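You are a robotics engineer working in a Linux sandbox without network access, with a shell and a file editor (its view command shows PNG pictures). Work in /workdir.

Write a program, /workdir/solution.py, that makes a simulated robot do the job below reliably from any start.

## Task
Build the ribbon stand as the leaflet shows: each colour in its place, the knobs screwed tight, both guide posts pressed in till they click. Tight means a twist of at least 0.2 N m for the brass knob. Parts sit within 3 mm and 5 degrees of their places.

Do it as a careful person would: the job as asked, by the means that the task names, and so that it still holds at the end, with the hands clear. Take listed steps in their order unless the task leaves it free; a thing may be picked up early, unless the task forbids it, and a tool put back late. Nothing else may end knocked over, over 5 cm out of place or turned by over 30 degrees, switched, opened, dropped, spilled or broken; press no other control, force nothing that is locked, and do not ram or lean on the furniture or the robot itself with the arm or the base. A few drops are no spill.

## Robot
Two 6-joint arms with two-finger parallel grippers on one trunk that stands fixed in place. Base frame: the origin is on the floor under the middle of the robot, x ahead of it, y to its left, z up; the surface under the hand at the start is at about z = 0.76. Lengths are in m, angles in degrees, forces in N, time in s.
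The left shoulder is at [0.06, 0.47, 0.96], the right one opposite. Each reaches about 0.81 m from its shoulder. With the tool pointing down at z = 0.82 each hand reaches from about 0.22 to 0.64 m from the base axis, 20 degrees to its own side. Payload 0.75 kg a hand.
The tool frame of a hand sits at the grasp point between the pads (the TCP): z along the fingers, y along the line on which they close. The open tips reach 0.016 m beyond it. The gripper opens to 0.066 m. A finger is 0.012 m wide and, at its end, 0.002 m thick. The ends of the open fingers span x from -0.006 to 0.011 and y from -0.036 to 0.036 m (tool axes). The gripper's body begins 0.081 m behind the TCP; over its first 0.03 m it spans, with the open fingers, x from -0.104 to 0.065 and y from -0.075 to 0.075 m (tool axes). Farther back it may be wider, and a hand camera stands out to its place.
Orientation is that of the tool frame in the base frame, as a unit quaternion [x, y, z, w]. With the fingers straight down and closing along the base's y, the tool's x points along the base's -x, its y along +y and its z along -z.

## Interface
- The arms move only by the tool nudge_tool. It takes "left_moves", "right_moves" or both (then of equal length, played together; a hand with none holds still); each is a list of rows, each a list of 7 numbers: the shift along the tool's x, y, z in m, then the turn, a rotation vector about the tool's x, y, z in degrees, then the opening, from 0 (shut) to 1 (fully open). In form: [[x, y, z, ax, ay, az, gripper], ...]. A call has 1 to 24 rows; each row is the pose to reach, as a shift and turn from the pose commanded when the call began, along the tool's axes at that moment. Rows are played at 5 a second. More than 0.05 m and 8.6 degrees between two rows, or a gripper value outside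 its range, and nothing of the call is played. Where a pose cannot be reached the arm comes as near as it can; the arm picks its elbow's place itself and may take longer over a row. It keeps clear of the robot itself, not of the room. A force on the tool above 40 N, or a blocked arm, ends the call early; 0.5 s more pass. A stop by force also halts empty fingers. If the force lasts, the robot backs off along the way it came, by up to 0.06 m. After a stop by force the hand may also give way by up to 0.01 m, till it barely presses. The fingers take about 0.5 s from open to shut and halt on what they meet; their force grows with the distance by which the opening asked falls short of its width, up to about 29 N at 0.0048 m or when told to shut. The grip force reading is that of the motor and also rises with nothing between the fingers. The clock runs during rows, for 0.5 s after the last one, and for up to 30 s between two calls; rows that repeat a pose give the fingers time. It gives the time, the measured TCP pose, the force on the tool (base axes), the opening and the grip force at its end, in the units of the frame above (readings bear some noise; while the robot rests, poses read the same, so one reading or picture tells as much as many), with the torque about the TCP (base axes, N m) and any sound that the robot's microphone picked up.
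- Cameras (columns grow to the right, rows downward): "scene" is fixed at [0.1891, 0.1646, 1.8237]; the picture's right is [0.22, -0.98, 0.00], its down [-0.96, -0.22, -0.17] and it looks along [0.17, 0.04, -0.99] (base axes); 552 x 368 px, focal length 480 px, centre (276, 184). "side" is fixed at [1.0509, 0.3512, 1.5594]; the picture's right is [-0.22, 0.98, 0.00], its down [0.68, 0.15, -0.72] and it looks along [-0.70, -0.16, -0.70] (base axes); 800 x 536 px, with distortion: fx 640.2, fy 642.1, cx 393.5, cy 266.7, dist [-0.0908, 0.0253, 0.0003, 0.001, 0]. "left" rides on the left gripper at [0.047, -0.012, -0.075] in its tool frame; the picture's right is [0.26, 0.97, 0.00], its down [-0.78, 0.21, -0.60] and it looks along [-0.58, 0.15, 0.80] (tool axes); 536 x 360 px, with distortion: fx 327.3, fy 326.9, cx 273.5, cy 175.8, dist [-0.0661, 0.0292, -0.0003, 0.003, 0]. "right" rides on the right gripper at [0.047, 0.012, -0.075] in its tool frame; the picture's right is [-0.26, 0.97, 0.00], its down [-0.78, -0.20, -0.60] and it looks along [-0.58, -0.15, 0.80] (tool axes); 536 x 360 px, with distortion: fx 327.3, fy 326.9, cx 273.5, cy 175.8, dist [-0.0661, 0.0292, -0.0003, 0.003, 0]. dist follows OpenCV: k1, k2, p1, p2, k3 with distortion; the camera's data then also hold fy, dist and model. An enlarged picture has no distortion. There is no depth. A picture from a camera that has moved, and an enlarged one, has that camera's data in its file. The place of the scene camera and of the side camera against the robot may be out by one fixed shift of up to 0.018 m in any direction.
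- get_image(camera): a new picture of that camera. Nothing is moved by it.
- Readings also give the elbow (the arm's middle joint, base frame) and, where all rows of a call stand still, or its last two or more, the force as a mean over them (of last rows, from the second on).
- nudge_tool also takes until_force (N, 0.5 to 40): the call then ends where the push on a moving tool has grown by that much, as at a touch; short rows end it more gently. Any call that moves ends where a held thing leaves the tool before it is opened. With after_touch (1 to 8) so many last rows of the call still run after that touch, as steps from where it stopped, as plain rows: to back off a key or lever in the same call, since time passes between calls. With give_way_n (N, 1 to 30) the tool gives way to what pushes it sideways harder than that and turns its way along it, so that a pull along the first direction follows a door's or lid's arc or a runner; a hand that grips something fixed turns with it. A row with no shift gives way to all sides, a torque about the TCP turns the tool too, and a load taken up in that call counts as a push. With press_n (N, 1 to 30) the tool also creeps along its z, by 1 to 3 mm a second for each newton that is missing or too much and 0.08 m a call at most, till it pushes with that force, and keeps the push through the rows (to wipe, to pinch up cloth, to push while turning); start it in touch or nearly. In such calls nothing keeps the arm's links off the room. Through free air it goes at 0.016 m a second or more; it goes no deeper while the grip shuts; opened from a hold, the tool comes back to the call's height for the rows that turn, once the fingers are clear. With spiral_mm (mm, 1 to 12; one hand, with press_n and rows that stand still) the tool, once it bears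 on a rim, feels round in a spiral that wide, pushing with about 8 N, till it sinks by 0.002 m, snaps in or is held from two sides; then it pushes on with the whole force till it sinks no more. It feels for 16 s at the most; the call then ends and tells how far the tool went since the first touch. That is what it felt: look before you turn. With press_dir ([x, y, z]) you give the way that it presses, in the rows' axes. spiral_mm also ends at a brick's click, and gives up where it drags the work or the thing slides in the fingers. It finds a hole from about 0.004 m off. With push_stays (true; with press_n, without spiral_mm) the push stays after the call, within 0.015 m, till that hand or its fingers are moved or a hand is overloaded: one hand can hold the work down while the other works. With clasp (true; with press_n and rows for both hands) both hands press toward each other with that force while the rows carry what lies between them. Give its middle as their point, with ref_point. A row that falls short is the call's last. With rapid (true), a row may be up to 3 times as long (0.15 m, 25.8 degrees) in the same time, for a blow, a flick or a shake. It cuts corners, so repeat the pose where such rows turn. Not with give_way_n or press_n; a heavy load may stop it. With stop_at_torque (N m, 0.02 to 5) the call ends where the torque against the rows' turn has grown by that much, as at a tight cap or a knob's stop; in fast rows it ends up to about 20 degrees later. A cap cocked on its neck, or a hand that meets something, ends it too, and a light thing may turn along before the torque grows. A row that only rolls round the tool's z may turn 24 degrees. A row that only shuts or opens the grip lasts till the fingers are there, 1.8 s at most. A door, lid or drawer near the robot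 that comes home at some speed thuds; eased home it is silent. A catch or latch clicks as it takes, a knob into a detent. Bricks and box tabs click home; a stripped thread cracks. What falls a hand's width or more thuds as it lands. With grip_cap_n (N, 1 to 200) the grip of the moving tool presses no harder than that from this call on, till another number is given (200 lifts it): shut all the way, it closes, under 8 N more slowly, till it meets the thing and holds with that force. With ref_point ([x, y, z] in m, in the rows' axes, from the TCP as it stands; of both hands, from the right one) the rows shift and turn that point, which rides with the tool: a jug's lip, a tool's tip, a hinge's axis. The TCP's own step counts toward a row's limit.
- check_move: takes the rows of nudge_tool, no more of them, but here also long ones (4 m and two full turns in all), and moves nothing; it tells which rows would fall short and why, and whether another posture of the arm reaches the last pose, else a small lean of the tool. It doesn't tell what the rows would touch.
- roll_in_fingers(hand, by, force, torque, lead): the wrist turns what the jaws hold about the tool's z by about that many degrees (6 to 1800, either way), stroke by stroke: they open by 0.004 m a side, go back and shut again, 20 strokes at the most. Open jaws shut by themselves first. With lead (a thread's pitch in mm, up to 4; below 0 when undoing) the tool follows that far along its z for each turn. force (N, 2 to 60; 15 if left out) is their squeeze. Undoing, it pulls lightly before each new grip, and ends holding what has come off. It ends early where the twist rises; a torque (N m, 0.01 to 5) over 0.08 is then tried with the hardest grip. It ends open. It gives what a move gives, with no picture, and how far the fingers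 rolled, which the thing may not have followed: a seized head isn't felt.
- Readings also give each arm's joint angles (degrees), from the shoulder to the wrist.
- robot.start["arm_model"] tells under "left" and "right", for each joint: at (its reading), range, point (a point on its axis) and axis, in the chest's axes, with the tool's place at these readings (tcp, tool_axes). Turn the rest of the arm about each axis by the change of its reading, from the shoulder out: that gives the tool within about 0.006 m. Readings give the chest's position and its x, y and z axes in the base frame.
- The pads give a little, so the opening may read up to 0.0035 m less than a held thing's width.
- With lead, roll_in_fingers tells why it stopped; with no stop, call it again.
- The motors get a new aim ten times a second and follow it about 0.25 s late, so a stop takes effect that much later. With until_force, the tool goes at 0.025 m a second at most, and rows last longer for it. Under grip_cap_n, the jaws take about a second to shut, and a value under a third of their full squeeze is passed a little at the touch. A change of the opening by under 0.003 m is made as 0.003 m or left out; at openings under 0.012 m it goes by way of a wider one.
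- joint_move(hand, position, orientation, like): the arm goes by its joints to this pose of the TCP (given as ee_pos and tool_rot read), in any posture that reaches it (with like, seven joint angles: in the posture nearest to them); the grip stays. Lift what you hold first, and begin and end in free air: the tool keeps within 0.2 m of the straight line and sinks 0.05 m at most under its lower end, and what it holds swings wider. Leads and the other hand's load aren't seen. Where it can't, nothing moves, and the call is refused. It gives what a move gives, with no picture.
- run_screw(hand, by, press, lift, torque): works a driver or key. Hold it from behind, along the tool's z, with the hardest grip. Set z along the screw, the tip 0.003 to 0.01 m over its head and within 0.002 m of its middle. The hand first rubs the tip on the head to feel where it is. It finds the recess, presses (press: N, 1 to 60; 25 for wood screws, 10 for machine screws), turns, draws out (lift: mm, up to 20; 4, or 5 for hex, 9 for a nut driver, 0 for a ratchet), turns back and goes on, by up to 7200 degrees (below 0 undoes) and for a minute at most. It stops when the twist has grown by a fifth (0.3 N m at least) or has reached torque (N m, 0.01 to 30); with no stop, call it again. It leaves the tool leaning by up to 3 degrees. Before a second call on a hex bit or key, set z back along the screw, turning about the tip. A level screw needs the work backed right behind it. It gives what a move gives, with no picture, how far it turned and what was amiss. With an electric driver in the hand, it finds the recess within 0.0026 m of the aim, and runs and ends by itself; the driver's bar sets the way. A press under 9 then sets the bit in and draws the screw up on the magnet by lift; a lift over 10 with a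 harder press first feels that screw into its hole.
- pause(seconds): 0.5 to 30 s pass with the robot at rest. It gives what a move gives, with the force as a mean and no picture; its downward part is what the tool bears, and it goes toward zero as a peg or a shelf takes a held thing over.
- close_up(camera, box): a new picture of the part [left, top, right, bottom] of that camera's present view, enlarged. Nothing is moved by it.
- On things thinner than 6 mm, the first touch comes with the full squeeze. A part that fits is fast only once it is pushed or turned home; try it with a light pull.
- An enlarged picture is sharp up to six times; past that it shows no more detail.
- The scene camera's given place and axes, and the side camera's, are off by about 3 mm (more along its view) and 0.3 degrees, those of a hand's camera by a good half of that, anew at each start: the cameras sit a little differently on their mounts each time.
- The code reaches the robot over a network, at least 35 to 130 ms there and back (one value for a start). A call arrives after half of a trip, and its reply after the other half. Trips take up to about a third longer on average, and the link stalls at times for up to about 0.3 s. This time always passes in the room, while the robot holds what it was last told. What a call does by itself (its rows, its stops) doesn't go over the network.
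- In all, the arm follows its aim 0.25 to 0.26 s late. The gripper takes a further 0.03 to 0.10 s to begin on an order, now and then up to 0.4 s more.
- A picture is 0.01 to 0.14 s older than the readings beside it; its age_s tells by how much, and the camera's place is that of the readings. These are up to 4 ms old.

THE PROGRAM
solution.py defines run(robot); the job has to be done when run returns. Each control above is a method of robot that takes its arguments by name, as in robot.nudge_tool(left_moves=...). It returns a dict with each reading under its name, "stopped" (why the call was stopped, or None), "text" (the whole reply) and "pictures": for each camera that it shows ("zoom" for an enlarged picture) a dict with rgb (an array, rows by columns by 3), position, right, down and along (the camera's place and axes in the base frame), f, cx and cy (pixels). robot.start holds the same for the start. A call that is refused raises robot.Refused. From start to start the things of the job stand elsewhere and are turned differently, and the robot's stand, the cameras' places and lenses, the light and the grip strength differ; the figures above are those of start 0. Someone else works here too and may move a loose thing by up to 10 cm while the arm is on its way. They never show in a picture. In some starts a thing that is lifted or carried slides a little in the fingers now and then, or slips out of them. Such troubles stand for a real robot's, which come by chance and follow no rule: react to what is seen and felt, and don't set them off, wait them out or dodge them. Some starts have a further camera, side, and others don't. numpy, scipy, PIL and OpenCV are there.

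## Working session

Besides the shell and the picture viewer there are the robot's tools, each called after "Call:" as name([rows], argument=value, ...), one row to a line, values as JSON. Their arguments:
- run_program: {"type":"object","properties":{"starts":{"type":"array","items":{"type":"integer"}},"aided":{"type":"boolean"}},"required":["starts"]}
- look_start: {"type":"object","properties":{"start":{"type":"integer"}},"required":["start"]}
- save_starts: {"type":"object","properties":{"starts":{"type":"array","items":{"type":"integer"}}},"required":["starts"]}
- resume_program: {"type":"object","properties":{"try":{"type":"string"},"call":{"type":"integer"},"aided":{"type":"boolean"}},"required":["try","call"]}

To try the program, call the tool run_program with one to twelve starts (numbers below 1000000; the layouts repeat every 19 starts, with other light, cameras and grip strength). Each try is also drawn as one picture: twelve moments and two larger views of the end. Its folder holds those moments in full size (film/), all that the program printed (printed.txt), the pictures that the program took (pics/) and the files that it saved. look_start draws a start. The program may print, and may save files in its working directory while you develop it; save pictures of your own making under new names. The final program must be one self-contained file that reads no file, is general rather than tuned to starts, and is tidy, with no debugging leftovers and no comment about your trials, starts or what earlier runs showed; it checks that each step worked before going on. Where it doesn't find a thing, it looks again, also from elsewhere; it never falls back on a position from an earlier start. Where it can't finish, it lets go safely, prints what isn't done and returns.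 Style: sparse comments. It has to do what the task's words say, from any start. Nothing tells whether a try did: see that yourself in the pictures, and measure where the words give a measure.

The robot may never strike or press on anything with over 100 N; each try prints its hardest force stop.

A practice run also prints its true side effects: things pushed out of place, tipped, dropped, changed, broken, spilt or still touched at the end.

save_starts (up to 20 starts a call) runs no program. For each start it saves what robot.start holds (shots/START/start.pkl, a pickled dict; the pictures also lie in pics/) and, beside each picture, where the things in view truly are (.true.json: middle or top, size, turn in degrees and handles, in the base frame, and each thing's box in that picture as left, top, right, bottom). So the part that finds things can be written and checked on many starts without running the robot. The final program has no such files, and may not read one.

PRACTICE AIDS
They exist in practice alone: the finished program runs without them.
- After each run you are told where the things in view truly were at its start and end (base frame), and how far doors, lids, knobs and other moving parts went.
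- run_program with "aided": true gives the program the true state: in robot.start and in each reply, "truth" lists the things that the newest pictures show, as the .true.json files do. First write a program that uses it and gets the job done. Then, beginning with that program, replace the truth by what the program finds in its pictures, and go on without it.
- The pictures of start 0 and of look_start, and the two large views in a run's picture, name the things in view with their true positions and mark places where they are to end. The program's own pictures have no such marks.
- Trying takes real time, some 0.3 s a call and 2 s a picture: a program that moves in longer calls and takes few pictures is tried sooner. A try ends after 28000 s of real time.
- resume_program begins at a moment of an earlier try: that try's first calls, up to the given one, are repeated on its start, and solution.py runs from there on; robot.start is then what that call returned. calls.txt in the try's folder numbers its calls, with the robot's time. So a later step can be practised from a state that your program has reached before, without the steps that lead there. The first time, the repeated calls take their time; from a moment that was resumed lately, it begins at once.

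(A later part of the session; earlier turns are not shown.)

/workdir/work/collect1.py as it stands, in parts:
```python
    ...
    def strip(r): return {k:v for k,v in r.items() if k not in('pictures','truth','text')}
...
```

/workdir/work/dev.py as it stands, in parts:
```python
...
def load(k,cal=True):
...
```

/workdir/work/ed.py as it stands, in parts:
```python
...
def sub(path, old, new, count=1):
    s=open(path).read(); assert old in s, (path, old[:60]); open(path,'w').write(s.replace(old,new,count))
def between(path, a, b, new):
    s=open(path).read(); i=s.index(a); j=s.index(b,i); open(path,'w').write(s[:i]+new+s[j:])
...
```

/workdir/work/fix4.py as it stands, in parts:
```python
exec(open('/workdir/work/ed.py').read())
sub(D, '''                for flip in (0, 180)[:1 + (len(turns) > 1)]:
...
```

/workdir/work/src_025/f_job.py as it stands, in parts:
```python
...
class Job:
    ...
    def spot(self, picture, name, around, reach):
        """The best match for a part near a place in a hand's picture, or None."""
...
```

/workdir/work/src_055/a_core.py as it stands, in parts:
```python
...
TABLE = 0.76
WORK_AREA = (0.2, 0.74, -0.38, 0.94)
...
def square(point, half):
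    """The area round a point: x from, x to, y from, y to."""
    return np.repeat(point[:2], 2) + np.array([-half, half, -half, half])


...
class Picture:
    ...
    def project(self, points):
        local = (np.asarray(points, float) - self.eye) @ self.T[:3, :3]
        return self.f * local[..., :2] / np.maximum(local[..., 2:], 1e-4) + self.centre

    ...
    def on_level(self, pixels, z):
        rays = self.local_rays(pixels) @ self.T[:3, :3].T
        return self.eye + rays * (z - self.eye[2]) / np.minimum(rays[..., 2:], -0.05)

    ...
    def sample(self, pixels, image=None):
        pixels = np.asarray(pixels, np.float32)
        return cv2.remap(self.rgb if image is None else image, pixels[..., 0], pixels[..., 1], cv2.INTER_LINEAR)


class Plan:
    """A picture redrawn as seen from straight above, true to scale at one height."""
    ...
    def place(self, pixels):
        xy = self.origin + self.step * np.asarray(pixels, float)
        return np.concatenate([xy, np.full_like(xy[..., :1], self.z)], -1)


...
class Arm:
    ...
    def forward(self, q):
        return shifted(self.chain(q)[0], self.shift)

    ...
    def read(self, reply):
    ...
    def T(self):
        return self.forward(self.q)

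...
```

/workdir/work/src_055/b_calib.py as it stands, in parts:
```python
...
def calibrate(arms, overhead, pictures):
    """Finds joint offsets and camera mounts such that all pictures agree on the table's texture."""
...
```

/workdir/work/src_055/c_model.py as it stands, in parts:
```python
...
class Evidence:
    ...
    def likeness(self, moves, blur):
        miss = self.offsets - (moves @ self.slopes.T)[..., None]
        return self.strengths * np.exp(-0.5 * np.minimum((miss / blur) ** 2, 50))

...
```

```bash
cd /workdir && ls -la --time-style=full-iso runs/055_start2049 runs/055_start2049/pics | head -60; echo; cat runs/055_start2049/printed.txt; echo; tail -8 runs/055_start2049/calls.txt | cut -c1-220; echo; for d in runs/055_start*; do stat -c "%y %n" $d/calls.txt; done; free -m; df -h /workdir /tmp | cat
```

```text
runs/055_start2049:
total 1648
drwxr-xr-x   4 agent agent    4096 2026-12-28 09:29:34.192791282 +0000 .
drwxr-xr-x 173 agent agent    4096 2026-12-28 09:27:36.576786983 +0000 ..
-rw-r--r--   1 agent agent    1943 1970-01-01 00:00:00.000000000 +0000 calls.txt
drwxr-xr-x   2 agent agent    4096 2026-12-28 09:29:33.188791245 +0000 film
-rw-r--r--   1 agent agent 1555178 1970-01-01 00:00:00.000000000 +0000 film.png
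drwxr-xr-x   2 agent agent    4096 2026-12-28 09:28:53.027818779 +0000 pics
-rw-r--r--   1 agent agent       0 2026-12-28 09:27:36.921919076 +0000 printed.txt
-rw-r--r--   1 agent agent  106889 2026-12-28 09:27:36.584608666 +0000 solution.py

runs/055_start2049/pics:
total 12200
drwxr-xr-x 2 agent agent   4096 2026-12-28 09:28:53.027818779 +0000 .
drwxr-xr-x 4 agent agent   4096 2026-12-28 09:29:34.192791282 +0000 ..
-rw-r--r-- 1 agent agent    276 1970-01-01 00:00:00.000000000 +0000 000_left.json
-rw-r--r-- 1 agent agent 249013 1970-01-01 00:00:00.000000000 +0000 000_left.png
-rw-r--r-- 1 agent agent    278 1970-01-01 00:00:00.000000000 +0000 000_right.json
-rw-r--r-- 1 agent agent 268746 1970-01-01 00:00:00.000000000 +0000 000_right.png
-rw-r--r-- 1 agent agent    196 1970-01-01 00:00:00.000000000 +0000 000_scene.json
-rw-r--r-- 1 agent agent 376349 1970-01-01 00:00:00.000000000 +0000 000_scene.png
-rw-r--r-- 1 agent agent    274 1970-01-01 00:00:00.000000000 +0000 000_side.json
-rw-r--r-- 1 agent agent 673886 1970-01-01 00:00:00.000000000 +0000 000_side.png
-rw-r--r-- 1 agent agent    196 1970-01-01 00:00:00.000000000 +0000 009_scene.json
-rw-r--r-- 1 agent agent 374458 1970-01-01 00:00:00.000000000 +0000 009_scene.png
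-rw-r--r-- 1 agent agent    198 1970-01-01 00:00:00.000000000 +0000 010_zoom.json
-rw-r--r-- 1 agent agent 316356 1970-01-01 00:00:00.000000000 +0000 010_zoom.png
-rw-r--r-- 1 agent agent    198 1970-01-01 00:00:00.000000000 +0000 011_zoom.json
-rw-r--r-- 1 agent agent 312570 1970-01-01 00:00:00.000000000 +0000 011_zoom.png
-rw-r--r-- 1 agent agent    196 1970-01-01 00:00:00.000000000 +0000 012_zoom.json
-rw-r--r-- 1 agent agent 310858 1970-01-01 00:00:00.000000000 +0000 012_zoom.png
-rw-r--r-- 1 agent agent    199 1970-01-01 00:00:00.000000000 +0000 013_zoom.json
-rw-r--r-- 1 agent agent 314937 1970-01-01 00:00:00.000000000 +0000 013_zoom.png
-rw-r--r-- 1 agent agent    197 1970-01-01 00:00:00.000000000 +0000 014_zoom.json
-rw-r--r-- 1 agent agent 368793 1970-01-01 00:00:00.000000000 +0000 014_zoom.png
-rw-r--r-- 1 agent agent    197 1970-01-01 00:00:00.000000000 +0000 015_zoom.json
-rw-r--r-- 1 agent agent 318510 1970-01-01 00:00:00.000000000 +0000 015_zoom.png
-rw-r--r-- 1 agent agent    195 1970-01-01 00:00:00.000000000 +0000 016_zoom.json
-rw-r--r-- 1 agent agent 313196 1970-01-01 00:00:00.000000000 +0000 016_zoom.png
-rw-r--r-- 1 agent agent    198 1970-01-01 00:00:00.000000000 +0000 017_zoom.json
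-rw-r--r-- 1 agent agent 307167 1970-01-01 00:00:00.000000000 +0000 017_zoom.png
-rw-r--r-- 1 agent agent    195 1970-01-01 00:00:00.000000000 +0000 018_zoom.json
-rw-r--r-- 1 agent agent 324408 1970-01-01 00:00:00.000000000 +0000 018_zoom.png
-rw-r--r-- 1 agent agent    195 1970-01-01 00:00:00.000000000 +0000 019_zoom.json
-rw-r--r-- 1 agent agent 324059 1970-01-01 00:00:00.000000000 +0000 019_zoom.png
-rw-r--r-- 1 agent agent    193 1970-01-01 00:00:00.000000000 +0000 020_zoom.json
-rw-r--r-- 1 agent agent 308804 1970-01-01 00:00:00.000000000 +0000 020_zoom.png
-rw-r--r-- 1 agent agent    196 1970-01-01 00:00:00.000000000 +0000 021_zoom.json
-rw-r--r-- 1 agent agent 289014 1970-01-01 00:00:00.000000000 +0000 021_zoom.png
-rw-r--r-- 1 agent agent    198 1970-01-01 00:00:00.000000000 +0000 022_zoom.json
-rw-r--r-- 1 agent agent 320528 1970-01-01 00:00:00.000000000 +0000 022_zoom.png
-rw-r--r-- 1 agent agent    198 1970-01-01 00:00:00.000000000 +0000 023_zoom.json
-rw-r--r-- 1 agent agent 313153 1970-01-01 00:00:00.000000000 +0000 023_zoom.png
-rw-r--r-- 1 agent agent    195 1970-01-01 00:00:00.000000000 +0000 024_zoom.json
-rw-r--r-- 1 agent agent 294129 1970-01-01 00:00:00.000000000 +0000 024_zoom.png
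-rw-r--r-- 1 agent agent    199 1970-01-01 00:00:00.000000000 +0000 029_zoom.json
-rw-r--r-- 1 agent agent 253550 1970-01-01 00:00:00.000000000 +0000 029_zoom.png
-rw-r--r-- 1 agent agent    202 1970-01-01 00:00:00.000000000 +0000 033_zoom.json
-rw-r--r-- 1 agent agent 254268 1970-01-01 00:00:00.000000000 +0000 033_zoom.png
-rw-r--r-- 1 agent agent    199 1970-01-01 00:00:00.000000000 +0000 036_zoom.json


93 166.4 s pause
94 166.5 s close_up
95 169.9 s nudge_tool
96 171.0 s pause
97 171.1 s close_up
98 175.1 s nudge_tool
99 176.2 s pause
100 176.3 s close_up

1970-01-01 00:00:00.000000000 +0000 runs/055_start2045/calls.txt
1970-01-01 00:00:00.000000000 +0000 runs/055_start2046/calls.txt
1970-01-01 00:00:00.000000000 +0000 runs/055_start2047/calls.txt
1970-01-01 00:00:00.000000000 +0000 runs/055_start2048/calls.txt
1970-01-01 00:00:00.000000000 +0000 runs/055_start2049/calls.txt
1970-01-01 00:00:00.000000000 +0000 runs/055_start2050/calls.txt
1970-01-01 00:00:00.000000000 +0000 runs/055_start2051/calls.txt
1970-01-01 00:00:00.000000000 +0000 runs/055_start271828/calls.txt
1970-01-01 00:00:00.000000000 +0000 runs/055_start444444/calls.txt
1970-01-01 00:00:00.000000000 +0000 runs/055_start60011/calls.txt
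1970-01-01 00:00:00.000000000 +0000 runs/055_start808080/calls.txt
1970-01-01 00:00:00.000000000 +0000 runs/055_start999331/calls.txt
               total        used        free      shared  buff/cache   available
Mem:            3984         329        3698          13         160        3654
Swap:              0           0           0
Filesystem      Size  Used Avail Use% Mounted on
/dev/vda        252G   13G   69G  16% /
/dev/vda        252G   13G   69G  16% /
```

```bash
cd /workdir && cat src/b_calib.py && cat work/replay.py
```

```text
# ---------------------------------------------------------------- overhead camera and calibration

class Overhead:
    def __init__(self, robot):
        self.robot = robot
        self.whole = Picture(robot.start["pictures"]["scene"])
        self.T = self.whole.given

    def enlarge(self, box):
        picture = Picture(self.robot.close_up(camera="scene", box=[int(v) for v in box])["pictures"]["zoom"])
        picture.T = self.T
        return picture

    def look(self, point, zoom=6):
        self.whole.T = self.T
        half = self.whole.size / zoom / 2
        middle = np.clip(self.whole.project(point), half, self.whole.size - half)
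        return self.enlarge(np.r_[np.round(middle - half), np.round(middle + half)])

    def survey(self, zoom=4):
        """The work area in one large picture, joined from enlarged ones."""
        self.whole = Picture(self.robot.get_image(camera="scene")["pictures"]["scene"])
        self.whole.T = self.T
        spots = Plan(self.whole, TABLE, WORK_AREA, 0.02).pixels.reshape(-1, 2)
        size = self.whole.size
        joined = Picture(self.robot.start["pictures"]["scene"])
        joined.T, joined.f, joined.centre = self.T, joined.f * zoom, (joined.centre + 0.5) * zoom - 0.5
        joined.rgb = np.zeros((size[1] * zoom, size[0] * zoom, 3), np.uint8)
        for column, row in itertools.product(range(zoom), repeat=2):
            low, high = size * [column, row] // zoom, size * [column + 1, row + 1] // zoom
            if not ((spots > low - 3) & (spots < high + 3)).all(1).any():
                continue
            tile = self.enlarge(np.r_[low, high])
            pixels = np.stack(np.meshgrid(*(np.arange(a * zoom, b * zoom) for a, b in zip(low, high))), -1)
            source = np.clip((pixels - joined.centre) * tile.f / joined.f + tile.centre, 0, tile.size - 1)
            joined.rgb[low[1] * zoom:high[1] * zoom, low[0] * zoom:high[0] * zoom] = np.clip(
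                tile.sample(source) * tile.gain_against(self.whole), 1, 255)
        return joined


def landmarks(picture):
    """Spots of texture on the table: their pixels, rough places and descriptors."""
    area = np.array(WORK_AREA) + [0.02, 0.05, 0, 0]
    if picture.arm:
        area = np.clip(square(picture.eye, 0.42), area[[0, 0, 2, 2]], area[[1, 1, 3, 3]])
    plan = Plan(picture, TABLE, area, 0.0007)
    valid = plan.valid & ((plan.points - picture.eye) @ picture.T[:3, 2] > 0.05)
    valid &= picture.sample(plan.pixels, picture.hidden) == 0
    grey = np.log(cv2.cvtColor(plan.rgb, cv2.COLOR_RGB2GRAY).astype(np.float32) + 15)
    weight = valid.astype(np.float32)
    grey -= cv2.GaussianBlur(grey * weight, (0, 0), 20) / (cv2.GaussianBlur(weight, (0, 0), 20) + 1e-6)
    grey = np.clip(128 + 260 * grey * weight, 0, 255).astype(np.uint8)
    sift = cv2.SIFT_create(nfeatures=3000 if picture.arm else 12000, contrastThreshold=0.012)
    spots, descriptors = sift.detectAndCompute(grey, cv2.erode(valid.astype(np.uint8), np.ones((13, 13))))
    if not spots:
        return np.zeros((0, 2)), np.zeros((0, 3)), np.zeros((0, 128), np.float32)
    places = plan.place([spot.pt for spot in spots])
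    return picture.project(places), places, np.sqrt(descriptors / descriptors.sum(1, keepdims=True))


def common_landmarks(a, b):
    a, b = ([part[cKDTree(other[1]).query(one[1], distance_upper_bound=0.11)[0] < 1] for part in one]
            for one, other in ((a, b), (b, a)))
    if min(len(a[0]), len(b[0])) < 20:
        return None
    likeness = (a[2] @ b[2].T) * (cdist(a[1], b[1], "sqeuclidean") < 0.11 ** 2)
    rows, best = np.arange(len(likeness)), likeness.argmax(1)
    first, mutual = likeness[rows, best], likeness.argmax(0)[best] == rows
    likeness[rows, best] = 0
    good = np.nonzero(mutual & (first > 0.85) & (1 - first < 0.64 * (1 - likeness.max(1))))[0]
    if len(good) < 14:
        return None
    H, inliers = cv2.findHomography(a[1][good, :2] * 1000, b[1][best[good], :2] * 1000, cv2.RANSAC, 4.0)
    if H is None or inliers.sum() < 14:
        return None
    good = np.random.default_rng(0).permutation(good[inliers.ravel() > 0])[:80]
    return a[0][good], b[0][best[good]]


def calibrate(arms, overhead, pictures):
    """Finds joint offsets and camera mounts such that all pictures agree on the table's texture."""
    found = [landmarks(picture) for picture in pictures]
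    first, second, rays_a, rays_b = [], [], [], []
    for i, j in itertools.combinations(range(len(pictures)), 2):
        common = common_landmarks(found[i], found[j])
        if common:
            first += [i] * len(common[0])
            second += [j] * len(common[0])
            rays_a.append(pictures[i].local_rays(common[0]))
            rays_b.append(pictures[j].local_rays(common[1]))
    for arm in arms:
        if sum(pictures[i].arm is arm for i in set(first + second)) < 6:
            raise Trouble("too few pictures of the %s hand match" % arm.name)
    rays_a, rays_b = np.vstack(rays_a), np.vstack(rays_b)

    def adopt(x):
        for arm, y in zip(arms, x[:30].reshape(2, 15)):
            arm.offset, arm.mount, arm.shift = y[:6], pose(rot(np.radians(y[9:12])), y[6:9] / 1000), y[12:] / 1000
        given = overhead.whole.given
        overhead.T = pose(rot(np.radians(x[33:36])) @ given[:3, :3], given[:3, 3] + x[30:33] / 1000)
        for picture in pictures:
            picture.T = picture.arm.camera_pose(picture) if picture.arm else overhead.T
        return np.array([picture.T for picture in pictures])

    def misfit(x):
        poses, hits, slopes = adopt(x), [], []
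        for index, rays in ((first, rays_a), (second, rays_b)):
            way = np.einsum("nij,nj->ni", poses[index, :3, :3], rays)
            slopes.append(way[:, :2] / way[:, 2:])
            hits.append(poses[index, :2, 3] + slopes[-1] * (TABLE + x[36] / 1000 - poses[index, 2, 3:]))
        miss, parallax = 1000 * (hits[0] - hits[1]), unit(slopes[0] - slopes[1])
        return np.r_[miss[:, 0] * parallax[:, 1] - miss[:, 1] * parallax[:, 0], (miss * parallax).sum(1)]

    per_arm = np.r_[1, 1, 1, 3, 3, 3, 2, 2, 3, [0.2] * 3, [0.3] * 3]
    spread = np.r_[per_arm, per_arm, [12] * 3, [0.3] * 3, 3]
    x, count = np.zeros(37), len(first)
    for scale in (30, 20, 10, 5, 3, 2, 1, 1, 0.6, 0.6, 0.6, 0.6, 0.6, 0.6):
        r = misfit(x)
        slope = np.array([(misfit(x + d) - r) / 0.01 for d in 0.01 * np.eye(37)]).T
        weight = 1 / (1 + (r / scale) ** 2) ** 2
        weight[count:] *= weight[:count]
        weight *= 0.2 / scale ** 2
        x = x - np.linalg.solve(slope.T @ (slope * weight[:, None]) + np.diag(spread ** -2),
                                slope.T @ (weight * r) + x / spread ** 2)
    error = np.median(np.abs(misfit(x)[:count]))
    log("calibration", count, round(error, 2), x)  #dev
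    if error > 1.2:
        raise Trouble("the pictures do not agree")
    return TABLE + x[36] / 1000
exec(open('/workdir/work/dev.py').read())
def picture_of(run,k,job,start,width):
    arm=job.left
    d=json.load(open(f'/workdir/runs/{run}/pics/{k:03d}_zoom.json')); d['rgb']=cv2.imread(f'/workdir/runs/{run}/pics/{k:03d}_zoom.png')[:,:,::-1]
    p=Picture(d)
    a0=Arm(FakeRobot(start),'left'); mount=inverse(a0.given)@Picture(start['pictures']['left']).given
    tcp=p.given@inverse(mount)
    off,sh=arm.offset,arm.shift; arm.offset,arm.shift=np.zeros(6),np.zeros(3)
    q=arm.solve(tcp); arm.offset,arm.shift=off,sh
    p.arm,p.joints,p.opening=arm,q,width; p.T=arm.camera_pose(p); arm.reading=q; arm.width=width
    return p
```

```bash
cd /workdir && sed -n 1,150p src/a_core.py && cat src/d_find.py
```

```text
"""Builds the ribbon stand: spacer rings, wide reels, narrow reels, top bar, knobs, guide posts."""
import contextlib
import copy
import functools
import itertools

import cv2
import numpy as np
from scipy.spatial import ConvexHull, cKDTree
from scipy.spatial.distance import cdist

TABLE = 0.76
WORK_AREA = (0.2, 0.74, -0.38, 0.94)
UP = np.array([0.0, 0.0, 1.0])
SHOULDER_JOINT = 1
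FINGER = ((17, (-2, 11), 4), (-35, (-26, 22), 22), (-50, (-28, 30), 30))


class Trouble(Exception):
    """A step that did not work."""


# ---------------------------------------------------------------- geometry

def unit(v):
    v = np.asarray(v, float)
    return v / np.maximum(np.linalg.norm(v, axis=-1, keepdims=True), 1e-12)


def rot(vector):
    return cv2.Rodrigues(np.asarray(vector, float))[0]


def rotvec(R):
    axis = np.array([R[2, 1] - R[1, 2], R[0, 2] - R[2, 0], R[1, 0] - R[0, 1]]) / 2
    sin, cos = np.linalg.norm(axis), (np.trace(R) - 1) / 2
    if cos < -0.99:
        return cv2.Rodrigues(np.ascontiguousarray(R))[0].ravel()
    return axis * (np.arctan2(sin, cos) / max(sin, 1e-12))


def turn(axis, degrees):
    return rot(unit(axis) * np.radians(degrees))


def angle(a, b):
    return float(np.degrees(np.arccos(np.clip(unit(a) @ unit(b), -1, 1))))


def swing(a, b):
    """The shortest rotation that takes direction a to b."""
    axis = np.cross(a, b)
    if np.linalg.norm(axis) < 1e-9:
        axis = np.cross(a, [0.3, 0.5, 0.8])
    return turn(axis, angle(a, b))


def heading(degrees):
    return np.array([np.cos(np.radians(degrees)), np.sin(np.radians(degrees)), 0.0])


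def bearing(v):
    return float(np.degrees(np.arctan2(v[1], v[0])))


def wrap(degrees, period=360):
    return (degrees + period / 2) % period - period / 2


def pose(R=None, p=(0, 0, 0)):
    T = np.eye(4)
    T[:3, :3] = np.eye(3) if R is None else R
    T[:3, 3] = p
    return T


def inverse(T):
    return pose(T[:3, :3].T, -T[:3, :3].T @ T[:3, 3])


def apply(T, points):
    return np.asarray(points, float) @ T[:3, :3].T + T[:3, 3]


def shifted(T, shift):
    return pose(T[:3, :3], T[:3, 3] + shift)


def raised(T, height):
    return shifted(T, UP * height)


def blend(A, B, s):
    R = rot(s * rotvec(B[:3, :3] @ A[:3, :3].T)) @ A[:3, :3]
    return pose(R, A[:3, 3] + s * (B[:3, 3] - A[:3, 3]))


def gap(A, B):
    return np.linalg.norm(A[:3, 3] - B[:3, 3]), np.degrees(np.linalg.norm(rotvec(B[:3, :3] @ A[:3, :3].T)))


def squared(R):
    u, _, vt = np.linalg.svd(np.asarray(R, float))
    return u @ vt


def square(point, half):
    """The area round a point: x from, x to, y from, y to."""
    return np.repeat(point[:2], 2) + np.array([-half, half, -half, half])


def hand_rotation(yaw, lean=0.0, towards=None):
    """Fingers down, the camera looking along yaw, then the fingertips swung towards a bearing."""
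    towards = yaw if towards is None else towards
    return turn(heading(towards - 90), lean) @ turn(UP, yaw) @ np.diag([-1.0, 1.0, -1.0])


# ---------------------------------------------------------------- pictures

class Picture:
    """A picture with its camera; T is the camera's pose, with axes right, down and along."""

    def __init__(self, data):
        self.rgb = np.ascontiguousarray(data["rgb"])
        self.given = pose(squared(np.array([data["right"], data["down"], data["along"]]).T), data["position"])
        self.T = self.given
        self.f = float(data["f"])
        self.centre = np.array([data["cx"], data["cy"]], float) - 0.5
        self.arm = self.joints = self.opening = None
        self.other_hands = []

    def gain_against(self, other):
        """The factors that give this picture the exposure and colour cast of another one."""
        pixels = np.stack(np.meshgrid(*(np.linspace(3, n - 4, 60) for n in self.size)), -1)
        there = other.project(self.on_level(pixels, TABLE))
        both = other.shows(there) & (self.sample(pixels, self.hidden) == 0) & (other.sample(there, other.hidden) == 0)
        return np.median(((other.sample(there) + 1.0) / (self.sample(pixels) + 1.0))[both], 0) if both.any() else 1

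    def smooth(self):
        return cv2.GaussianBlur(self.rgb.astype(np.float32), (0, 0), 0.7)

    def fingers(self, margin):
        """The corners of each finger in view."""
        hands = [(self.arm.forward(self.joints + self.arm.offset), self.opening)] if self.arm else []
        return [apply(tool, np.array([(x, side * (500 * opening + y), z) for z, xs, outer in FINGER
                                      for x in xs for y in (-margin, outer)]) / 1000)
                for tool, opening in hands + self.other_hands for side in (-1, 1)]



# ---------------------------------------------------------------- finding things

# Log colour against that of the boards: red over green, blue over green, brightness; and how far each may stray.
MATERIALS = {
    "wood": ((0, 0, -0.1), (0.12, 0.16, 0.45)),
    "dark wood": ((0.17, 0.14, -0.65), (0.19, 0.15, 0.65)),
    "black": ((-0.17, 0.35, -0.95), (0.16, 0.16, 0.75)),
    "steel": ((-0.2, 0.36, 0), (0.14, 0.17, 0.85)),
    "paper": ((-0.15, 0.29, 0.3), (0.09, 0.11, 0.5)),
    "brass": ((0.1, -0.7, -0.1), (0.25, 0.38, 0.8)),
    "red": ((0.9, 0.36, -0.95), (0.35, 0.2, 0.6)),
    "yellow": ((0.05, -0.75, 0.05), (0.2, 0.35, 0.55)),
    "green": ((-0.9, -0.12, -0.35), (0.4, 0.25, 0.6)),
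    "white": ((-0.18, 0.33, 0.6), (0.12, 0.14, 0.35)),
    "purple": ((0.18, 0.95, -0.55), (0.18, 0.28, 0.6)),
    "blue": ((-0.55, 0.88, -0.2), (0.28, 0.28, 0.6)),
}
RISER = 0.008
UPRIGHT, LYING, UPSIDE_DOWN = (turn([0, 1, 0], degrees) for degrees in (0, 90, 180))


def log_colour(rgb):
    red, green, blue = np.moveaxis(np.log(rgb + np.float32(4)), -1, 0)
    return np.stack([red - green, blue - green, green], -1)


def board_colour(picture):
    colours = log_colour(Plan(picture, TABLE, (0.3, 0.55, -0.25, 0.75), 0.003).rgb).reshape(-1, 3)
    middle = np.array([0.2, -0.38, 4.8])
    for width in ((0.25, 0.25, 1), (0.15, 0.15, 0.6), (0.1, 0.1, 0.5)):
        middle = np.median(colours[(np.abs(colours - middle) < width).all(1)], 0)
    return middle


def near_edge(picture, table):
    """The x of the table's near edge: the one step in colour that runs all along it."""
    plan = Plan(picture, table, (WORK_AREA[0], 0.36, -0.25, 0.8), 0.002)
    colours = cv2.blur(log_colour(plan.rgb), (1, 9))
    steps = np.linalg.norm(colours[:, 4:] - colours[:, :-4], axis=2) * plan.valid[:, :-4]
    return plan.points[0, 2 + np.percentile(steps, 25, axis=0).argmax(), 0]


def floor_behind(picture, point, things, table):
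    """The height at which the line of sight through a point meets a thing or the table."""
    levels = np.arange(table + 0.115, table, -0.0005)
    way = point - picture.eye
    inside = clearance(picture.eye + np.outer((levels - picture.eye[2]) / way[2], way), things) < 0
    return levels[inside.argmax()] if inside.any() else table


def attitudes(shape, fallen):
    """The ways in which a thing may rest."""
    ways = {POST: [LYING, UPRIGHT, UPSIDE_DOWN], KNOB: [UPRIGHT, UPSIDE_DOWN, LYING, turn([0, 1, 0], 57)],
            BAR: [UPRIGHT, turn([1, 0, 0], 90)]}.get(shape, [UPRIGHT, LYING])
    return ways if fallen else ways[:1]


def resting(shape, R, point):
    """The pose of a shape with its middle above a point and its lowest part at that point's height."""
    return pose(R, point - R @ shape.middle - UP * ((shape.points - shape.middle) @ R[2]).min())


def tipped(shape, T, boards, table):
    """The poses of a ring or reel at about this place, had it tipped off a board's edge."""
    foot, radius = np.r_[apply(T, shape.middle)[:2], table], shape.high[0]
    ways = np.array([heading(way) for way in range(0, 360, 15)])
    over = clearance(foot + UP * 0.004 + radius * ways, boards) < 0
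    if not 0 < over.mean() < 0.7:
        return []
    tilt = np.arctan(0.008 / radius / (1 + np.cos(np.pi * min(over.mean(), 0.5))))
    return [resting(shape, rot(tilt * unit(np.cross(ways[over].sum(0), UP))), foot)]


def grain(image, blur, faint):
    """The direction of an image's steps at each pixel, as the cosine and sine of twice its angle."""
    across, down = (np.atleast_3d(cv2.Scharr(image, cv2.CV_32F, k, 1 - k, scale=1 / 32)) for k in (1, 0))
    parts = np.stack([across ** 2 - down ** 2, 2 * across * down, across ** 2 + down ** 2], -1).sum(2)
    parts = cv2.GaussianBlur(parts, (0, 0), blur)
    return parts[..., :2] / (parts[..., 2:] + faint ** 2)


class Finder:
    """Looks in one picture for patches with the colour and the outline of a thing."""
    STEP = 0.0015

    def __init__(self, picture, reference, world, area=WORK_AREA):
        self.picture, self.table, self.layers = picture, world.table, {}
        self.plan = Plan(picture, self.table + 0.015, area, self.STEP)
        self.free = self.plan.valid & (picture.sample(self.plan.pixels, picture.hidden) == 0)
        self.free &= (self.plan.points - picture.eye) @ picture.T[:3, 2] > 0.05
        self.free &= picture.on_level(self.plan.pixels, self.table)[..., 0] > world.edge - 0.005
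        self.colour = log_colour(self.plan.rgb * np.float32(picture.gain_against(reference))) - board_colour(reference)
        self.grain = grain(np.log(self.plan.rgb + np.float32(20)), 1.2, 0.07)
        before = log_colour(reference.sample(reference.project(self.plan.points))) - board_colour(reference)
        self.changed = (np.abs(cv2.blur(self.colour - before, (3, 3))) > [0.12, 0.12, 0.2]).any(-1)

    def layer(self, material):
        if material not in self.layers:
            middle, width = MATERIALS[material]
            self.layers[material] = 1 / (1 + (((self.colour - middle) / width) ** 2).sum(-1) ** 3)
            if material == "steel":
                glint = cv2.GaussianBlur(cv2.Laplacian(np.float32(self.colour), -1) ** 2, (0, 0), 1.5).sum(-1)
                self.layers[material] *= glint / (glint + 0.08)
        return np.float32(self.free * self.layers[material])

    def silhouette(self, thing):
        mask = np.zeros(self.free.shape, np.uint8)
        for hull in thing.shape.hulls:
            spots = self.picture.on_level(self.picture.project(apply(thing.T, hull)), self.plan.z)
            pixels = np.int32(16 * (spots[:, :2] - self.plan.origin) / self.STEP)
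            cv2.fillConvexPoly(mask, cv2.convexHull(pixels), 1, shift=4)
        return mask

    def unchanged(self, thing):
        """Whether the place of a thing looks as it did in the reference picture."""
        inside = self.silhouette(thing) > 0
        return self.changed[inside].sum() < 0.15 * inside.sum()

    def without(self, things, changes_only=False):
        """The same search, leaving out the pixels of known things, and those that have not changed if asked."""
        other = copy.copy(self)
        for thing in things:
            other.free = other.free & (cv2.dilate(self.silhouette(thing), np.ones((3, 3))) == 0)
        if changes_only:
            patches = cv2.erode(np.uint8(self.changed & other.free), np.ones((2, 2)))
            other.free = other.free & (cv2.dilate(patches, np.ones((11, 11))) > 0)
        return other

    def cover(self, thing):
        """The share of a thing's silhouette that has its colour."""
        inside = self.silhouette(thing) > 0
        return float(self.layer(KINDS[thing.name][1])[inside].sum() / max(inside.sum(), 1))

    def miscoloured(self, thing):
        """Whether another kind of the same shape has more of a thing's colour."""
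        return any(self.cover(Thing(name, shape, thing.T)) > self.cover(thing) + 0.1
                   for name, (shape, _) in KINDS.items() if shape is thing.shape)

    def leaflet(self):
        """The leaflet, by the white strip along its foot."""
        def outline(step):
            x, y = np.meshgrid(*[np.arange(-80, 81) * step] * 2)
            depth = np.where(x < -0.002, 0.002 - x / 4, -x)
            return np.float32(np.where(x > 0.02, 1, np.maximum(depth, np.abs(y) - 0.215)))

        _, spot, degrees = next(self.patches("paper", outline, np.arange(-24, 25, 1.5), 1, 2))
        foot = self.picture.on_level(self.picture.project(spot), self.table) + [0.003, 0, 0]
        return Thing("leaflet", LEAFLET, pose(turn(UP, degrees) @ turn([0, 1, 0], 30), foot))

    def patches(self, material, outline, turns, count, coarse):
        """The best places and turns for an outline, given as a function from points to distances."""
        step = self.STEP * coarse
        layers = np.dstack([self.layer(material), self.grain * self.free[..., None]])
        layers = cv2.split(np.ascontiguousarray(cv2.blur(layers, (coarse, coarse))[::coarse, ::coarse]))
        distance = outline(step)
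        best, best_turn = np.full(layers[0].shape, -1.0), np.zeros(layers[0].shape)
        for degrees in turns:
            matrix = cv2.getRotationMatrix2D([len(distance) // 2] * 2, -float(degrees), 1)
            turned = cv2.warpAffine(distance, matrix, distance.shape, borderMode=cv2.BORDER_REPLICATE)
            inside, rim, around = ((turned > low) & (turned <= high) for low, high in
                                   ((-1, -0.001), (-0.002, 0.002), (0.002, 0.008 + step)))
            kernels = np.dstack([inside / inside.sum() - 0.4 * around / around.sum(),
                                 grain(turned, 0.5, 1e-5) * rim[..., None] / rim.sum()])
            score = sum(cv2.filter2D(layer, -1, kernel, borderType=cv2.BORDER_CONSTANT)
                        for layer, kernel in zip(layers, cv2.split(np.float32(kernels)))) / 2
            best, best_turn = np.maximum(best, score), np.where(score > best, degrees, best_turn)
        for _ in range(count):
            row, column = np.unravel_index(best.argmax(), best.shape)
            yield best[row, column], self.plan.place(np.array([column, row]) * coarse), best_turn[row, column]
            cv2.circle(best, (int(column), int(row)), int(0.024 * coarse / step), -1, -1)

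    def guesses(self, name, R, known, count, fallen):
        shape, material = KINDS[name]
        large = shape.radius > 0.08
        half = np.ptp(shape.points @ R[2]) / 2

        def outline(step):
            span = np.arange(-int(shape.radius / step) - 8, int(shape.radius / step) + 9) * step
            points = np.stack(np.meshgrid(span, span, np.linspace(-0.9, 0.9, 5) * half), -1) @ R + shape.middle
            return np.float32(shape.distance(points).min(2))

        turns = range(0, 180, 4) if large else range(0, 180, 10) if abs(R[2, 2]) < 0.9 else [0]
        floors = [] if shape is BASE else [thing for thing in known if fallen or thing.shape.radius > 0.08]
        for score, spot, degrees in self.patches(material, outline, turns, count, 2 if large else 1):
            if score > 0.2:
                near = [spot] if large else [spot + 0.008 * heading(way) for way in range(0, 360, 90)]
                levels = sorted(floor_behind(self.picture, point, floors, self.table) for point in near)
                height = shape.blocks[0, 3] if large else half
                for floor in [levels[-1], levels[0]] if fallen and np.ptp(levels) > 0.004 else levels[-1:]:
                    floor += RISER * (shape is BAR and not fallen)
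                    foot = self.picture.on_level(self.picture.project(spot), floor + height) - UP * height
                    for further in range(0, 360, 360 if len(turns) == 1 else 45 if shape is KNOB else 180):
                        yield resting(shape, turn(UP, degrees + further) @ R, foot)

    def find(self, name, known, count, fallen=False):
        """Things of a kind with their merits, the most likely first."""
        shape, found = KINDS[name][0], []
        spare = {POST: 4, RING: 2}.get(shape, 1)
        poses = [T for R in attitudes(shape, fallen) for T in self.guesses(name, R, known, count + spare, fallen)]
        if shape in (RING, WIDE_REEL, NARROW_REEL):
            boards = [board for board in known if board.shape in (LONG_BOARD, SHORT_BOARD)]
            poses += [leaning for T in poses if T[2, 2] > 0.9 for leaning in tipped(shape, T, boards, self.table)]
        if shape is POST:
            poses += [board.T @ pose(None, [x / 1000, y / 1000, 0.009])
                      for board in known if board.shape is SHORT_BOARD for x, y in HOLDERS]
        spread = [3, 3, 2.5, 9, 9, 15 if shape is KNOB else 4]
        if shape.radius > 0.08:
            spread = [3, 3, 4, 5, 5, 1.5] if fallen else [3, 3, 1, 0.1, 0.1, 1.5]
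        for T in poses:
            thing = Thing(name, shape, T)
            thing.T, support = fit(thing, [self.picture], known, spread)
            if not self.miscoloured(thing):
                found.append((np.nan_to_num(support) * self.cover(thing) ** 0.5, thing))
        chosen = []
        for merit, thing in sorted(found, key=lambda item: -item[0]):
            if all(np.linalg.norm(thing.middle - other.middle) > 0.016 for _, other in chosen):
                chosen.append((merit, thing))
        return chosen


KINDS = {"long board": (LONG_BOARD, "wood"), "short board": (SHORT_BOARD, "wood"),
         "base": (BASE, "dark wood"), "top bar": (BAR, "dark wood"),
         **{colour + " reel": (WIDE_REEL, colour) for colour in ("red", "yellow", "green")},
         **{colour + " reel": (NARROW_REEL, colour) for colour in ("white", "purple", "blue")},
         "spacer ring": (RING, "black"), "knob": (KNOB, "brass"), "guide post": (POST, "steel")}
```

```bash
cd /workdir && grep -n "def cheapest" -A3 src/*.py && python - <<'E'
exec(open('/workdir/work/ed.py').read())
between(B,'def landmarks(picture):','def common_landmarks(a, b):','''def texture(picture, across, low, high):
    """The spots of texture in a strip of the table, each with its strength, rough place and descriptor."""
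    plan = Plan(picture, TABLE, (*across, low - 0.03, high + 0.03), 0.0007)
    valid = plan.valid & ((plan.points - picture.eye) @ picture.T[:3, 2] > 0.05)
    valid &= picture.sample(plan.pixels, picture.hidden) == 0
    mask = cv2.erode(np.uint8(valid), np.ones((13, 13))) * (low <= plan.points[..., 1]) * (plan.points[..., 1] < high)
    if not mask.any():
        return []
    grey = np.log(cv2.cvtColor(plan.rgb, cv2.COLOR_RGB2GRAY).astype(np.float32) + 15)
    weight = valid.astype(np.float32)
    grey -= cv2.GaussianBlur(grey * weight, (0, 0), 20) / (cv2.GaussianBlur(weight, (0, 0), 20) + 1e-6)
    grey = np.clip(128 + 260 * grey * weight, 0, 255).astype(np.uint8)
    spots, descriptors = cv2.SIFT_create(contrastThreshold=0.012).detectAndCompute(grey, mask)
    return [(spot.response, plan.place(spot.pt), descriptors[k]) for k, spot in enumerate(spots)]


def landmarks(picture):
    """The pixels, places and descriptors of the strongest spots; they are sought in strips, to spare memory."""
    area = np.array(WORK_AREA) + [0.02, 0.05, 0, 0]
    if picture.arm:
        area = np.clip(square(picture.eye, 0.42), area[[0, 0, 2, 2]], area[[1, 1, 3, 3]])
    borders = np.linspace(*area[2:], int((area[3] - area[2]) / 0.24) + 2)
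    spots = [spot for low, high in zip(borders, borders[1:]) for spot in texture(picture, area[:2], low, high)]
    spots = sorted(spots, key=lambda spot: -spot[0])[:3000 if picture.arm else 12000]
    places, descriptors = (np.reshape([spot[k] for spot in spots], (-1, size)) for k, size in ((1, 3), (2, 128)))
    return picture.project(places), places, np.sqrt(descriptors / descriptors.sum(1, keepdims=True))


''')
sub(B,'''    likeness = (a[2] @ b[2].T) * (cdist(a[1], b[1], "sqeuclidean") < 0.11 ** 2)
    rows, best = np.arange(len(likeness)), likeness.argmax(1)
    first, mutual = likeness[rows, best], likeness.argmax(0)[best] == rows
''','''    likeness, rows = a[2] @ b[2].T, np.arange(len(a[2]))
    for some in np.array_split(rows, 12):
        likeness[some] *= cdist(a[1][some], b[1], "sqeuclidean") < 0.11 ** 2
    best = likeness.argmax(1)
    first = likeness[rows, best]
    mutual = first == likeness.max(0)[best]
''')
E
OMP_NUM_THREADS=1 python work/mem.py | head -16
cat > work/calcmp.py <<'E'
exec(open('/workdir/work/dev.py').read())
def log(*a): print(a[1],a[2],end=' ')
new=(landmarks,common_landmarks)
src=open('/workdir/work/src_055/b_calib.py').read()
exec(src[src.index('def landmarks'):src.index('def calibrate')]); old=(landmarks,common_landmarks)
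for k in map(int,sys.argv[1:]):
    res=[]; print(k,end=': ')
    for landmarks,common_landmarks in (old,new):
        arms,O,pics,truth,z=load(k,False); t=time.process_time()
        z=calibrate((arms['left'],arms['right']),O,pics); print('%.0fs'%(time.process_time()-t),end=' | ')
        res.append((z,np.array([p.arm.forward(p.joints+p.arm.offset)[:3,3] for p in pics[1:]]),pics[0].on_level(pics[0].project(np.array([[.4,0,.76],[.4,.5,.76]])) if not res else px,z)))
        if len(res)==1: px=pics[0].project(np.array([[.4,0,.76],[.4,.5,.76]]))
    print('dz %.2f'%(1000*(res[0][0]-res[1][0])),'tcp max',np.abs(1000*(res[0][1]-res[1][1])).max(0),'overhead',np.abs(1000*(res[0][2]-res[1][2])).max().round(2),flush=True)
E
(OMP_NUM_THREADS=1 python work/calcmp.py 0 2 4 6 8 10 12 14 16 18 > work/c1.txt 2>&1 &
OMP_NUM_THREADS=1 python work/calcmp.py 1 3 5 7 9 11 13 15 17 > work/c2.txt 2>&1 ; wait); cat work/c1.txt work/c2.txt
```

```text
src/e_plan.py:75:def cheapest(option):
src/e_plan.py-76-    return option[0]
src/e_plan.py-77-
src/e_plan.py-78-
loaded                 rss   84 anon   41 peak   84 MB
pictures               rss  116 anon   71 peak  119 MB
23 (1472, 2208, 3) (357, 536, 3)
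landmarks overhead     rss  198 anon  148 peak  217 MB
10925
landmarks hand         rss  160 anon  111 peak  198 MB
2710
common                 rss  164 anon  113 peak  202 MB
calibration 6416 0.51 [-1.18 -0.17 -0.1   2.09  0.83  0.82  0.75 -0.1   0.19  0.02  0.04  0.02  0.05 -0.35  0.05  1.36 -0.09 -0.15 -2.69 -1.63 -0.46  2.2   1.65 -2.39  0.07  0.08  0.03 -0.05
  0.35 -0.05  0.82 -1.5  -7.47  0.03  0.19  0.56 -0.16]
calibrate              rss  213 anon  161 peak  274 MB
23.165280673
edge                   rss  214 anon  161 peak  214 MB
finder                 rss  216 anon  163 peak  216 MB
leaflet                rss  217 anon  163 peak  217 MB
long board             rss  255 anon  201 peak  291 MB
0: 4983 0.48 18s | 5109 0.48 18s | dz -0.07 tcp max [0.12 0.11 0.14] overhead 0.07
2: 5452 0.51 25s | 5356 0.52 23s | dz -0.04 tcp max [0.04 0.05 0.14] overhead 0.04
4: 5013 0.6 25s | 5097 0.6 25s | dz -0.03 tcp max [0.22 0.17 0.13] overhead 0.19
6: 5098 0.52 27s | 5200 0.53 26s | dz -0.34 tcp max [0.06 0.04 0.31] overhead 0.34
8: 5364 0.49 17s | 5410 0.5 17s | dz -0.17 tcp max [0.17 0.17 0.42] overhead 0.17
10: 6071 0.52 21s | 6190 0.5 19s | dz 0.23 tcp max [0.15 0.05 0.36] overhead 0.23
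12: 4794 0.55 21s | 4893 0.54 20s | dz 0.57 tcp max [0.04 0.1  0.41] overhead 0.57
14: 6028 0.45 16s | 6124 0.45 16s | dz -0.14 tcp max [0.16 0.11 0.21] overhead 0.14
16: 5529 0.54 19s | 5622 0.54 18s | dz -0.44 tcp max [0.06 0.04 0.22] overhead 0.44
18: 5115 0.52 24s | 5175 0.54 23s | dz -0.87 tcp max [0.19 0.24 0.95] overhead 0.87
1: 3799 0.61 25s | 3870 0.58 25s | dz -0.44 tcp max [0.41 0.32 0.35] overhead 0.46
3: 6342 0.52 23s | 6416 0.51 21s | dz -0.01 tcp max [0.12 0.1  0.18] overhead 0.18
5: 5532 0.48 19s | 5382 0.49 18s | dz -0.49 tcp max [0.1  0.13 0.42] overhead 0.49
7: 5833 0.5 20s | 5860 0.49 20s | dz -0.33 tcp max [0.2  0.23 0.29] overhead 0.33
9: 6156 0.43 21s | 6270 0.43 20s | dz -0.08 tcp max [0.25 0.23 0.15] overhead 0.22
11: 6394 0.43 20s | 6460 0.43 19s | dz 0.26 tcp max [0.1  0.05 0.46] overhead 0.26
13: 5242 0.55 20s | 5180 0.54 20s | dz 0.16 tcp max [0.13 0.15 0.13] overhead 0.16
15: 4593 0.52 20s | 4607 0.52 20s | dz -0.05 tcp max [0.19 0.19 0.25] overhead 0.21
17: 5673 0.63 27s | 5620 0.6 27s | dz 0.77 tcp max [0.15 0.12 0.71] overhead 0.77Traceback (most recent call last):
  File "/workdir/work/mem.py", line 20, in <module>
    w.boards+=[t for _,t in F.find(name,w.boards,1)[:1]]; mem(name)
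                                                          ~~~^^^^^^
  File "/workdir/work/mem.py", line 3, in mem
    print('%-22s rss %4d anon %4d peak %4d MB'%(label,int(d['VmRSS'].split()[0])/1024,int(d['RssAnon'].split()[0])/1024,int(d['VmHWM'].split()[0])/1024),flush=True)
    ~~~~~^^^^^^^^^^^^^^^^^^^^^^^^^^^^^^^^^^^^^^^^^^^^^^^^^^^^^^^^^^^^^^^^^^^^^^^^^^^^^^^^^^^^^^^^^^^^^^^^^^^^^^^^^^^^^^^^^^^^^^^^^^^^^^^^^^^^^^^^^^^^^^^^^^^^^^^^^^^
BrokenPipeError: [Errno 32] Broken pipe
Exception ignored on flushing sys.stdout:
BrokenPipeError: [Errno 32] Broken pipe
```

```bash
cd /workdir && cat > work/tight.py <<'E'
import glob,re,numpy as np
for f in sorted(glob.glob('runs/04[89]_*/log.txt')+glob.glob('runs/054_*/log.txt')):
    L=open(f).read().split('\n'); seq=[]; free=[]; out=[]
    for i,l in enumerate(L):
        if l.startswith('STEP knob'): free=[]; out.append('\n   ')
        m=re.match(r'\s+tighten j6 (\S+) lag (\S+) twist (\S+) w (\S+)',l)
        if m: seq.append((float(m[3]),float(m[4])))
        m=re.match(r'\s+stroke twist (\S+)',l)
        if m or (l.startswith('TROUBLE') and seq):
            if seq:
                b=[x for x in L[i:i+6] if 'fit base' in x]
                mv=re.findall(r'-?\d+\.\d*',b[0].split('base')[1]) if b else None
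                out.append('free %s T %s w%.0f'%(' '.join('%d'%(100*x) for x in free),' '.join('%d'%round(100*a) for a,_ in seq),seq[-1][1])+(' base %.0fmm %.1f; '%(np.hypot(float(mv[1]),float(mv[2])),float(mv[6])) if mv else ' X; ')); free=[]
            else: free.append(float(m[1]))
            seq=[]
    t=''.join(out).split('\n')
    for x in t:
        if x.count(';')>1 or 'X' in x: print(f[5:18],x.strip())
E
python work/tight.py; grep -h "stroke twist" runs/04[89]_*/log.txt runs/054_*/log.txt | wc -l
```

```text
048_start1996 free 3 4 6 2 10 -3 T 23 27 30 37 37 32 17 24 33 30 w26 base 1mm -0.9; free  T 24 16 33 38 45 w26 base 1mm -0.1;
048_start1999 free -2 9 3 12 7 6 T 33 37 32 32 26 22 30 36 w26 base 0mm 0.4; free  T 34 37 26 15 28 35 43 w26 base 0mm 0.3;
048_start2003 free 8 3 3 6 8 8 30 T 22 24 19 22 26 30 36 28 27 31 w27 base 1mm 0.2; free  T 31 29 25 23 19 25 35 41 40 36 w27 base 0mm 0.0;
048_start2008 free  T 35 31 29 21 17 21 31 36 36 37 w26 base 1mm 0.3; free  T 31 32 34 11 19 24 23 42 w26 base 1mm -1.0;
048_start2011 free 2 5 13 11 9 4 T 26 35 30 37 34 23 w26 base 1mm 0.2; free  T 17 28 37 33 36 32 19 18 16 20 w26 base 0mm 0.1;
048_start2011 free 3 6 10 7 8 6 T 32 31 30 28 w26 base 0mm -0.5; free  T 25 28 23 23 23 14 22 25 29 33 w26 base 1mm -0.0; free  T 23 25 26 30 20 27 14 21 25 32 w26 base 1mm 0.4;
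048_start2011 free 5 7 1 0 5 7 T 27 37 36 31 29 31 22 25 w26 base 1mm -0.3; free  T 23 30 32 28 26 21 19 31 30 43 w26 base 1mm -0.1;
801Traceback (most recent call last):
  File "/workdir/work/tight.py", line 13, in <module>
    out.append('free %s T %s w%.0f'%(' '.join('%d'%(100*x) for x in free),' '.join('%d'%round(100*a) for a,_ in seq),seq[-1][1])+(' base %.0fmm %.1f; '%(np.hypot(float(mv[1]),float(mv[2])),float(mv[6])) if mv else ' X; ')); free=[]
                                                                                                                                                                                                   ~~^^^
IndexError: list index out of range
```

```bash
cd /workdir && cat > work/ho.py <<'E'
import cv2,numpy as np,json,glob,sys,os
ims=[]
for run in sys.argv[1:]:
    J=[(int(os.path.basename(f)[:-10]),f) for f in glob.glob(f'runs/{run}/pics/*_zoom.json')]
    J=[(k,f,json.load(open(f))) for k,f in sorted(J)]
    J=[(k,f,d) for k,f,d in J if d['position'][2]<1.5 and k>600]
    hit=[i for i,(k,f,d) in enumerate(J) if d['position'][2]>0.96 and abs(d['position'][0]-0.33)<0.12 and -0.2<d['position'][1]<0.16]
    print(run,[(J[i][0],np.round(J[i][2]['position'],2).tolist()) for i in hit])
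E
python work/ho.py 055_start2047 055_start271828
```

```text
055_start2047 [(1102, [0.38, -0.07, 1.0]), (1106, [0.22, 0.05, 1.0]), (1109, [0.24, 0.02, 1.0]), (1201, [0.34, 0.04, 1.06]), (1204, [0.33, 0.02, 1.03]), (1217, [0.33, 0.01, 1.02]), (1272, [0.34, 0.04, 1.06]), (1275, [0.32, 0.03, 1.03]), (1287, [0.33, 0.02, 1.01])]
055_start271828 [(993, [0.38, -0.06, 1.0]), (997, [0.22, 0.04, 1.0]), (1000, [0.24, 0.03, 0.99]), (1089, [0.34, 0.04, 1.06]), (1092, [0.3, 0.05, 1.01]), (1106, [0.31, 0.03, 1.0]), (1161, [0.34, 0.04, 1.06]), (1164, [0.32, 0.03, 1.03]), (1178, [0.33, 0.02, 1.02])]
```

```bash
cd /workdir && sed -i "s/mv=re.findall(r'-?\\\\d+\\\\.\\\\d\*',b\[0\].split('base')\[1\]) if b else None/mv=re.findall(r'nan|-?\\\\d+\\\\.\\\\d*',b[0].split('base')[1]) if b else None/" work/tight.py && python work/tight.py | tail -n +8 | cut -c1-250; ls runs/055_start2047/pics | awk -F_ '$1>1085 && $1<1115' | grep png | tr '\n' ' '; ls runs/055_start271828/pics | awk -F_ '$1>975 && $1<1005' | grep png | tr '\n' ' '; python - <<'E'
import cv2,numpy as np,glob,os
rows=[]
for run,ks in (('055_start2047',(1102,1106,1109)),('055_start271828',(993,997,1000))):
    rows.append(np.hstack([cv2.resize(cv2.imread(f'/workdir/runs/{run}/pics/{k}_zoom.png'),(536,357)) for k in ks]))
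cv2.imwrite('/workdir/work/a.png',(255*(np.vstack(rows)/255.)**0.8).astype(np.uint8))
E
```

```text
049_start2020 free 5 9 12 5 6 6 7 T 30 31 33 32 24 20 21 21 30 33 w26 base 1mm 0.5; free  T 27 29 38 32 30 21 21 21 25 29 w26 base 1mm 0.0;
049_start2020 free 9 7 6 6 6 7 3 T 20 24 27 35 34 32 30 23 23 21 w26 base 1mm -0.6; free  T 30 30 31 30 27 22 19 19 26 34 w26 base 1mm -0.1;
049_start2021 free 4 2 4 9 6 2 T 25 25 29 29 28 24 21 18 23 33 w26 base 1mm 0.6; free  T 22 25 28 36 33 33 28 16 14 21 w26 base 1mm -0.1;
049_start2023 free -3 5 4 2 3 3 10 T 27 35 37 32 26 19 15 12 20 30 w26 base 2mm 0.2; free  T 32 36 24 26 23 18 23 30 42 w26 base 2mm -0.2;
054_start2033 free 1 5 7 4 5 9 T 25 29 32 35 25 27 26 26 18 23 w26 base 4mm -0.2; free  T 24 24 24 18 15 28 31 34 29 22 w26 base 3mm 0.0;
054_start2038 free 0 7 8 6 5 0 T 26 32 35 35 34 35 31 25 w26 base 1mm 0.0; free  T 21 37 30 33 30 25 16 27 31 37 w26 base 0mm -0.1;
054_start2042 free 4 2 7 4 3 8 T 21 25 31 35 34 20 18 15 14 30 w26 base 1mm 0.1; free  T 15 27 37 38 38 32 28 22 19 16 w26 base 1mm 0.2;
054_start2043 free 1 8 7 6 5 13 T 33 37 35 35 36 32 24 25 36 37 w26 base 1mm 2.7; free  T 9 25 3 3 7 w21 base 6mm -1.9;
054_start2044 free 0 10 2 4 6 3 T 26 22 24 20 23 26 28 36 30 36 w26 base 1mm -0.1; free  T 36 31 23 22 19 19 24 35 34 29 w26 base 0mm -0.2;
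1086_zoom.png 1089_zoom.png 1098_zoom.png 1102_zoom.png 1106_zoom.png 1109_zoom.png 1000_zoom.png 977_zoom.png 989_zoom.png 993_zoom.png 997_zoom.png 
```

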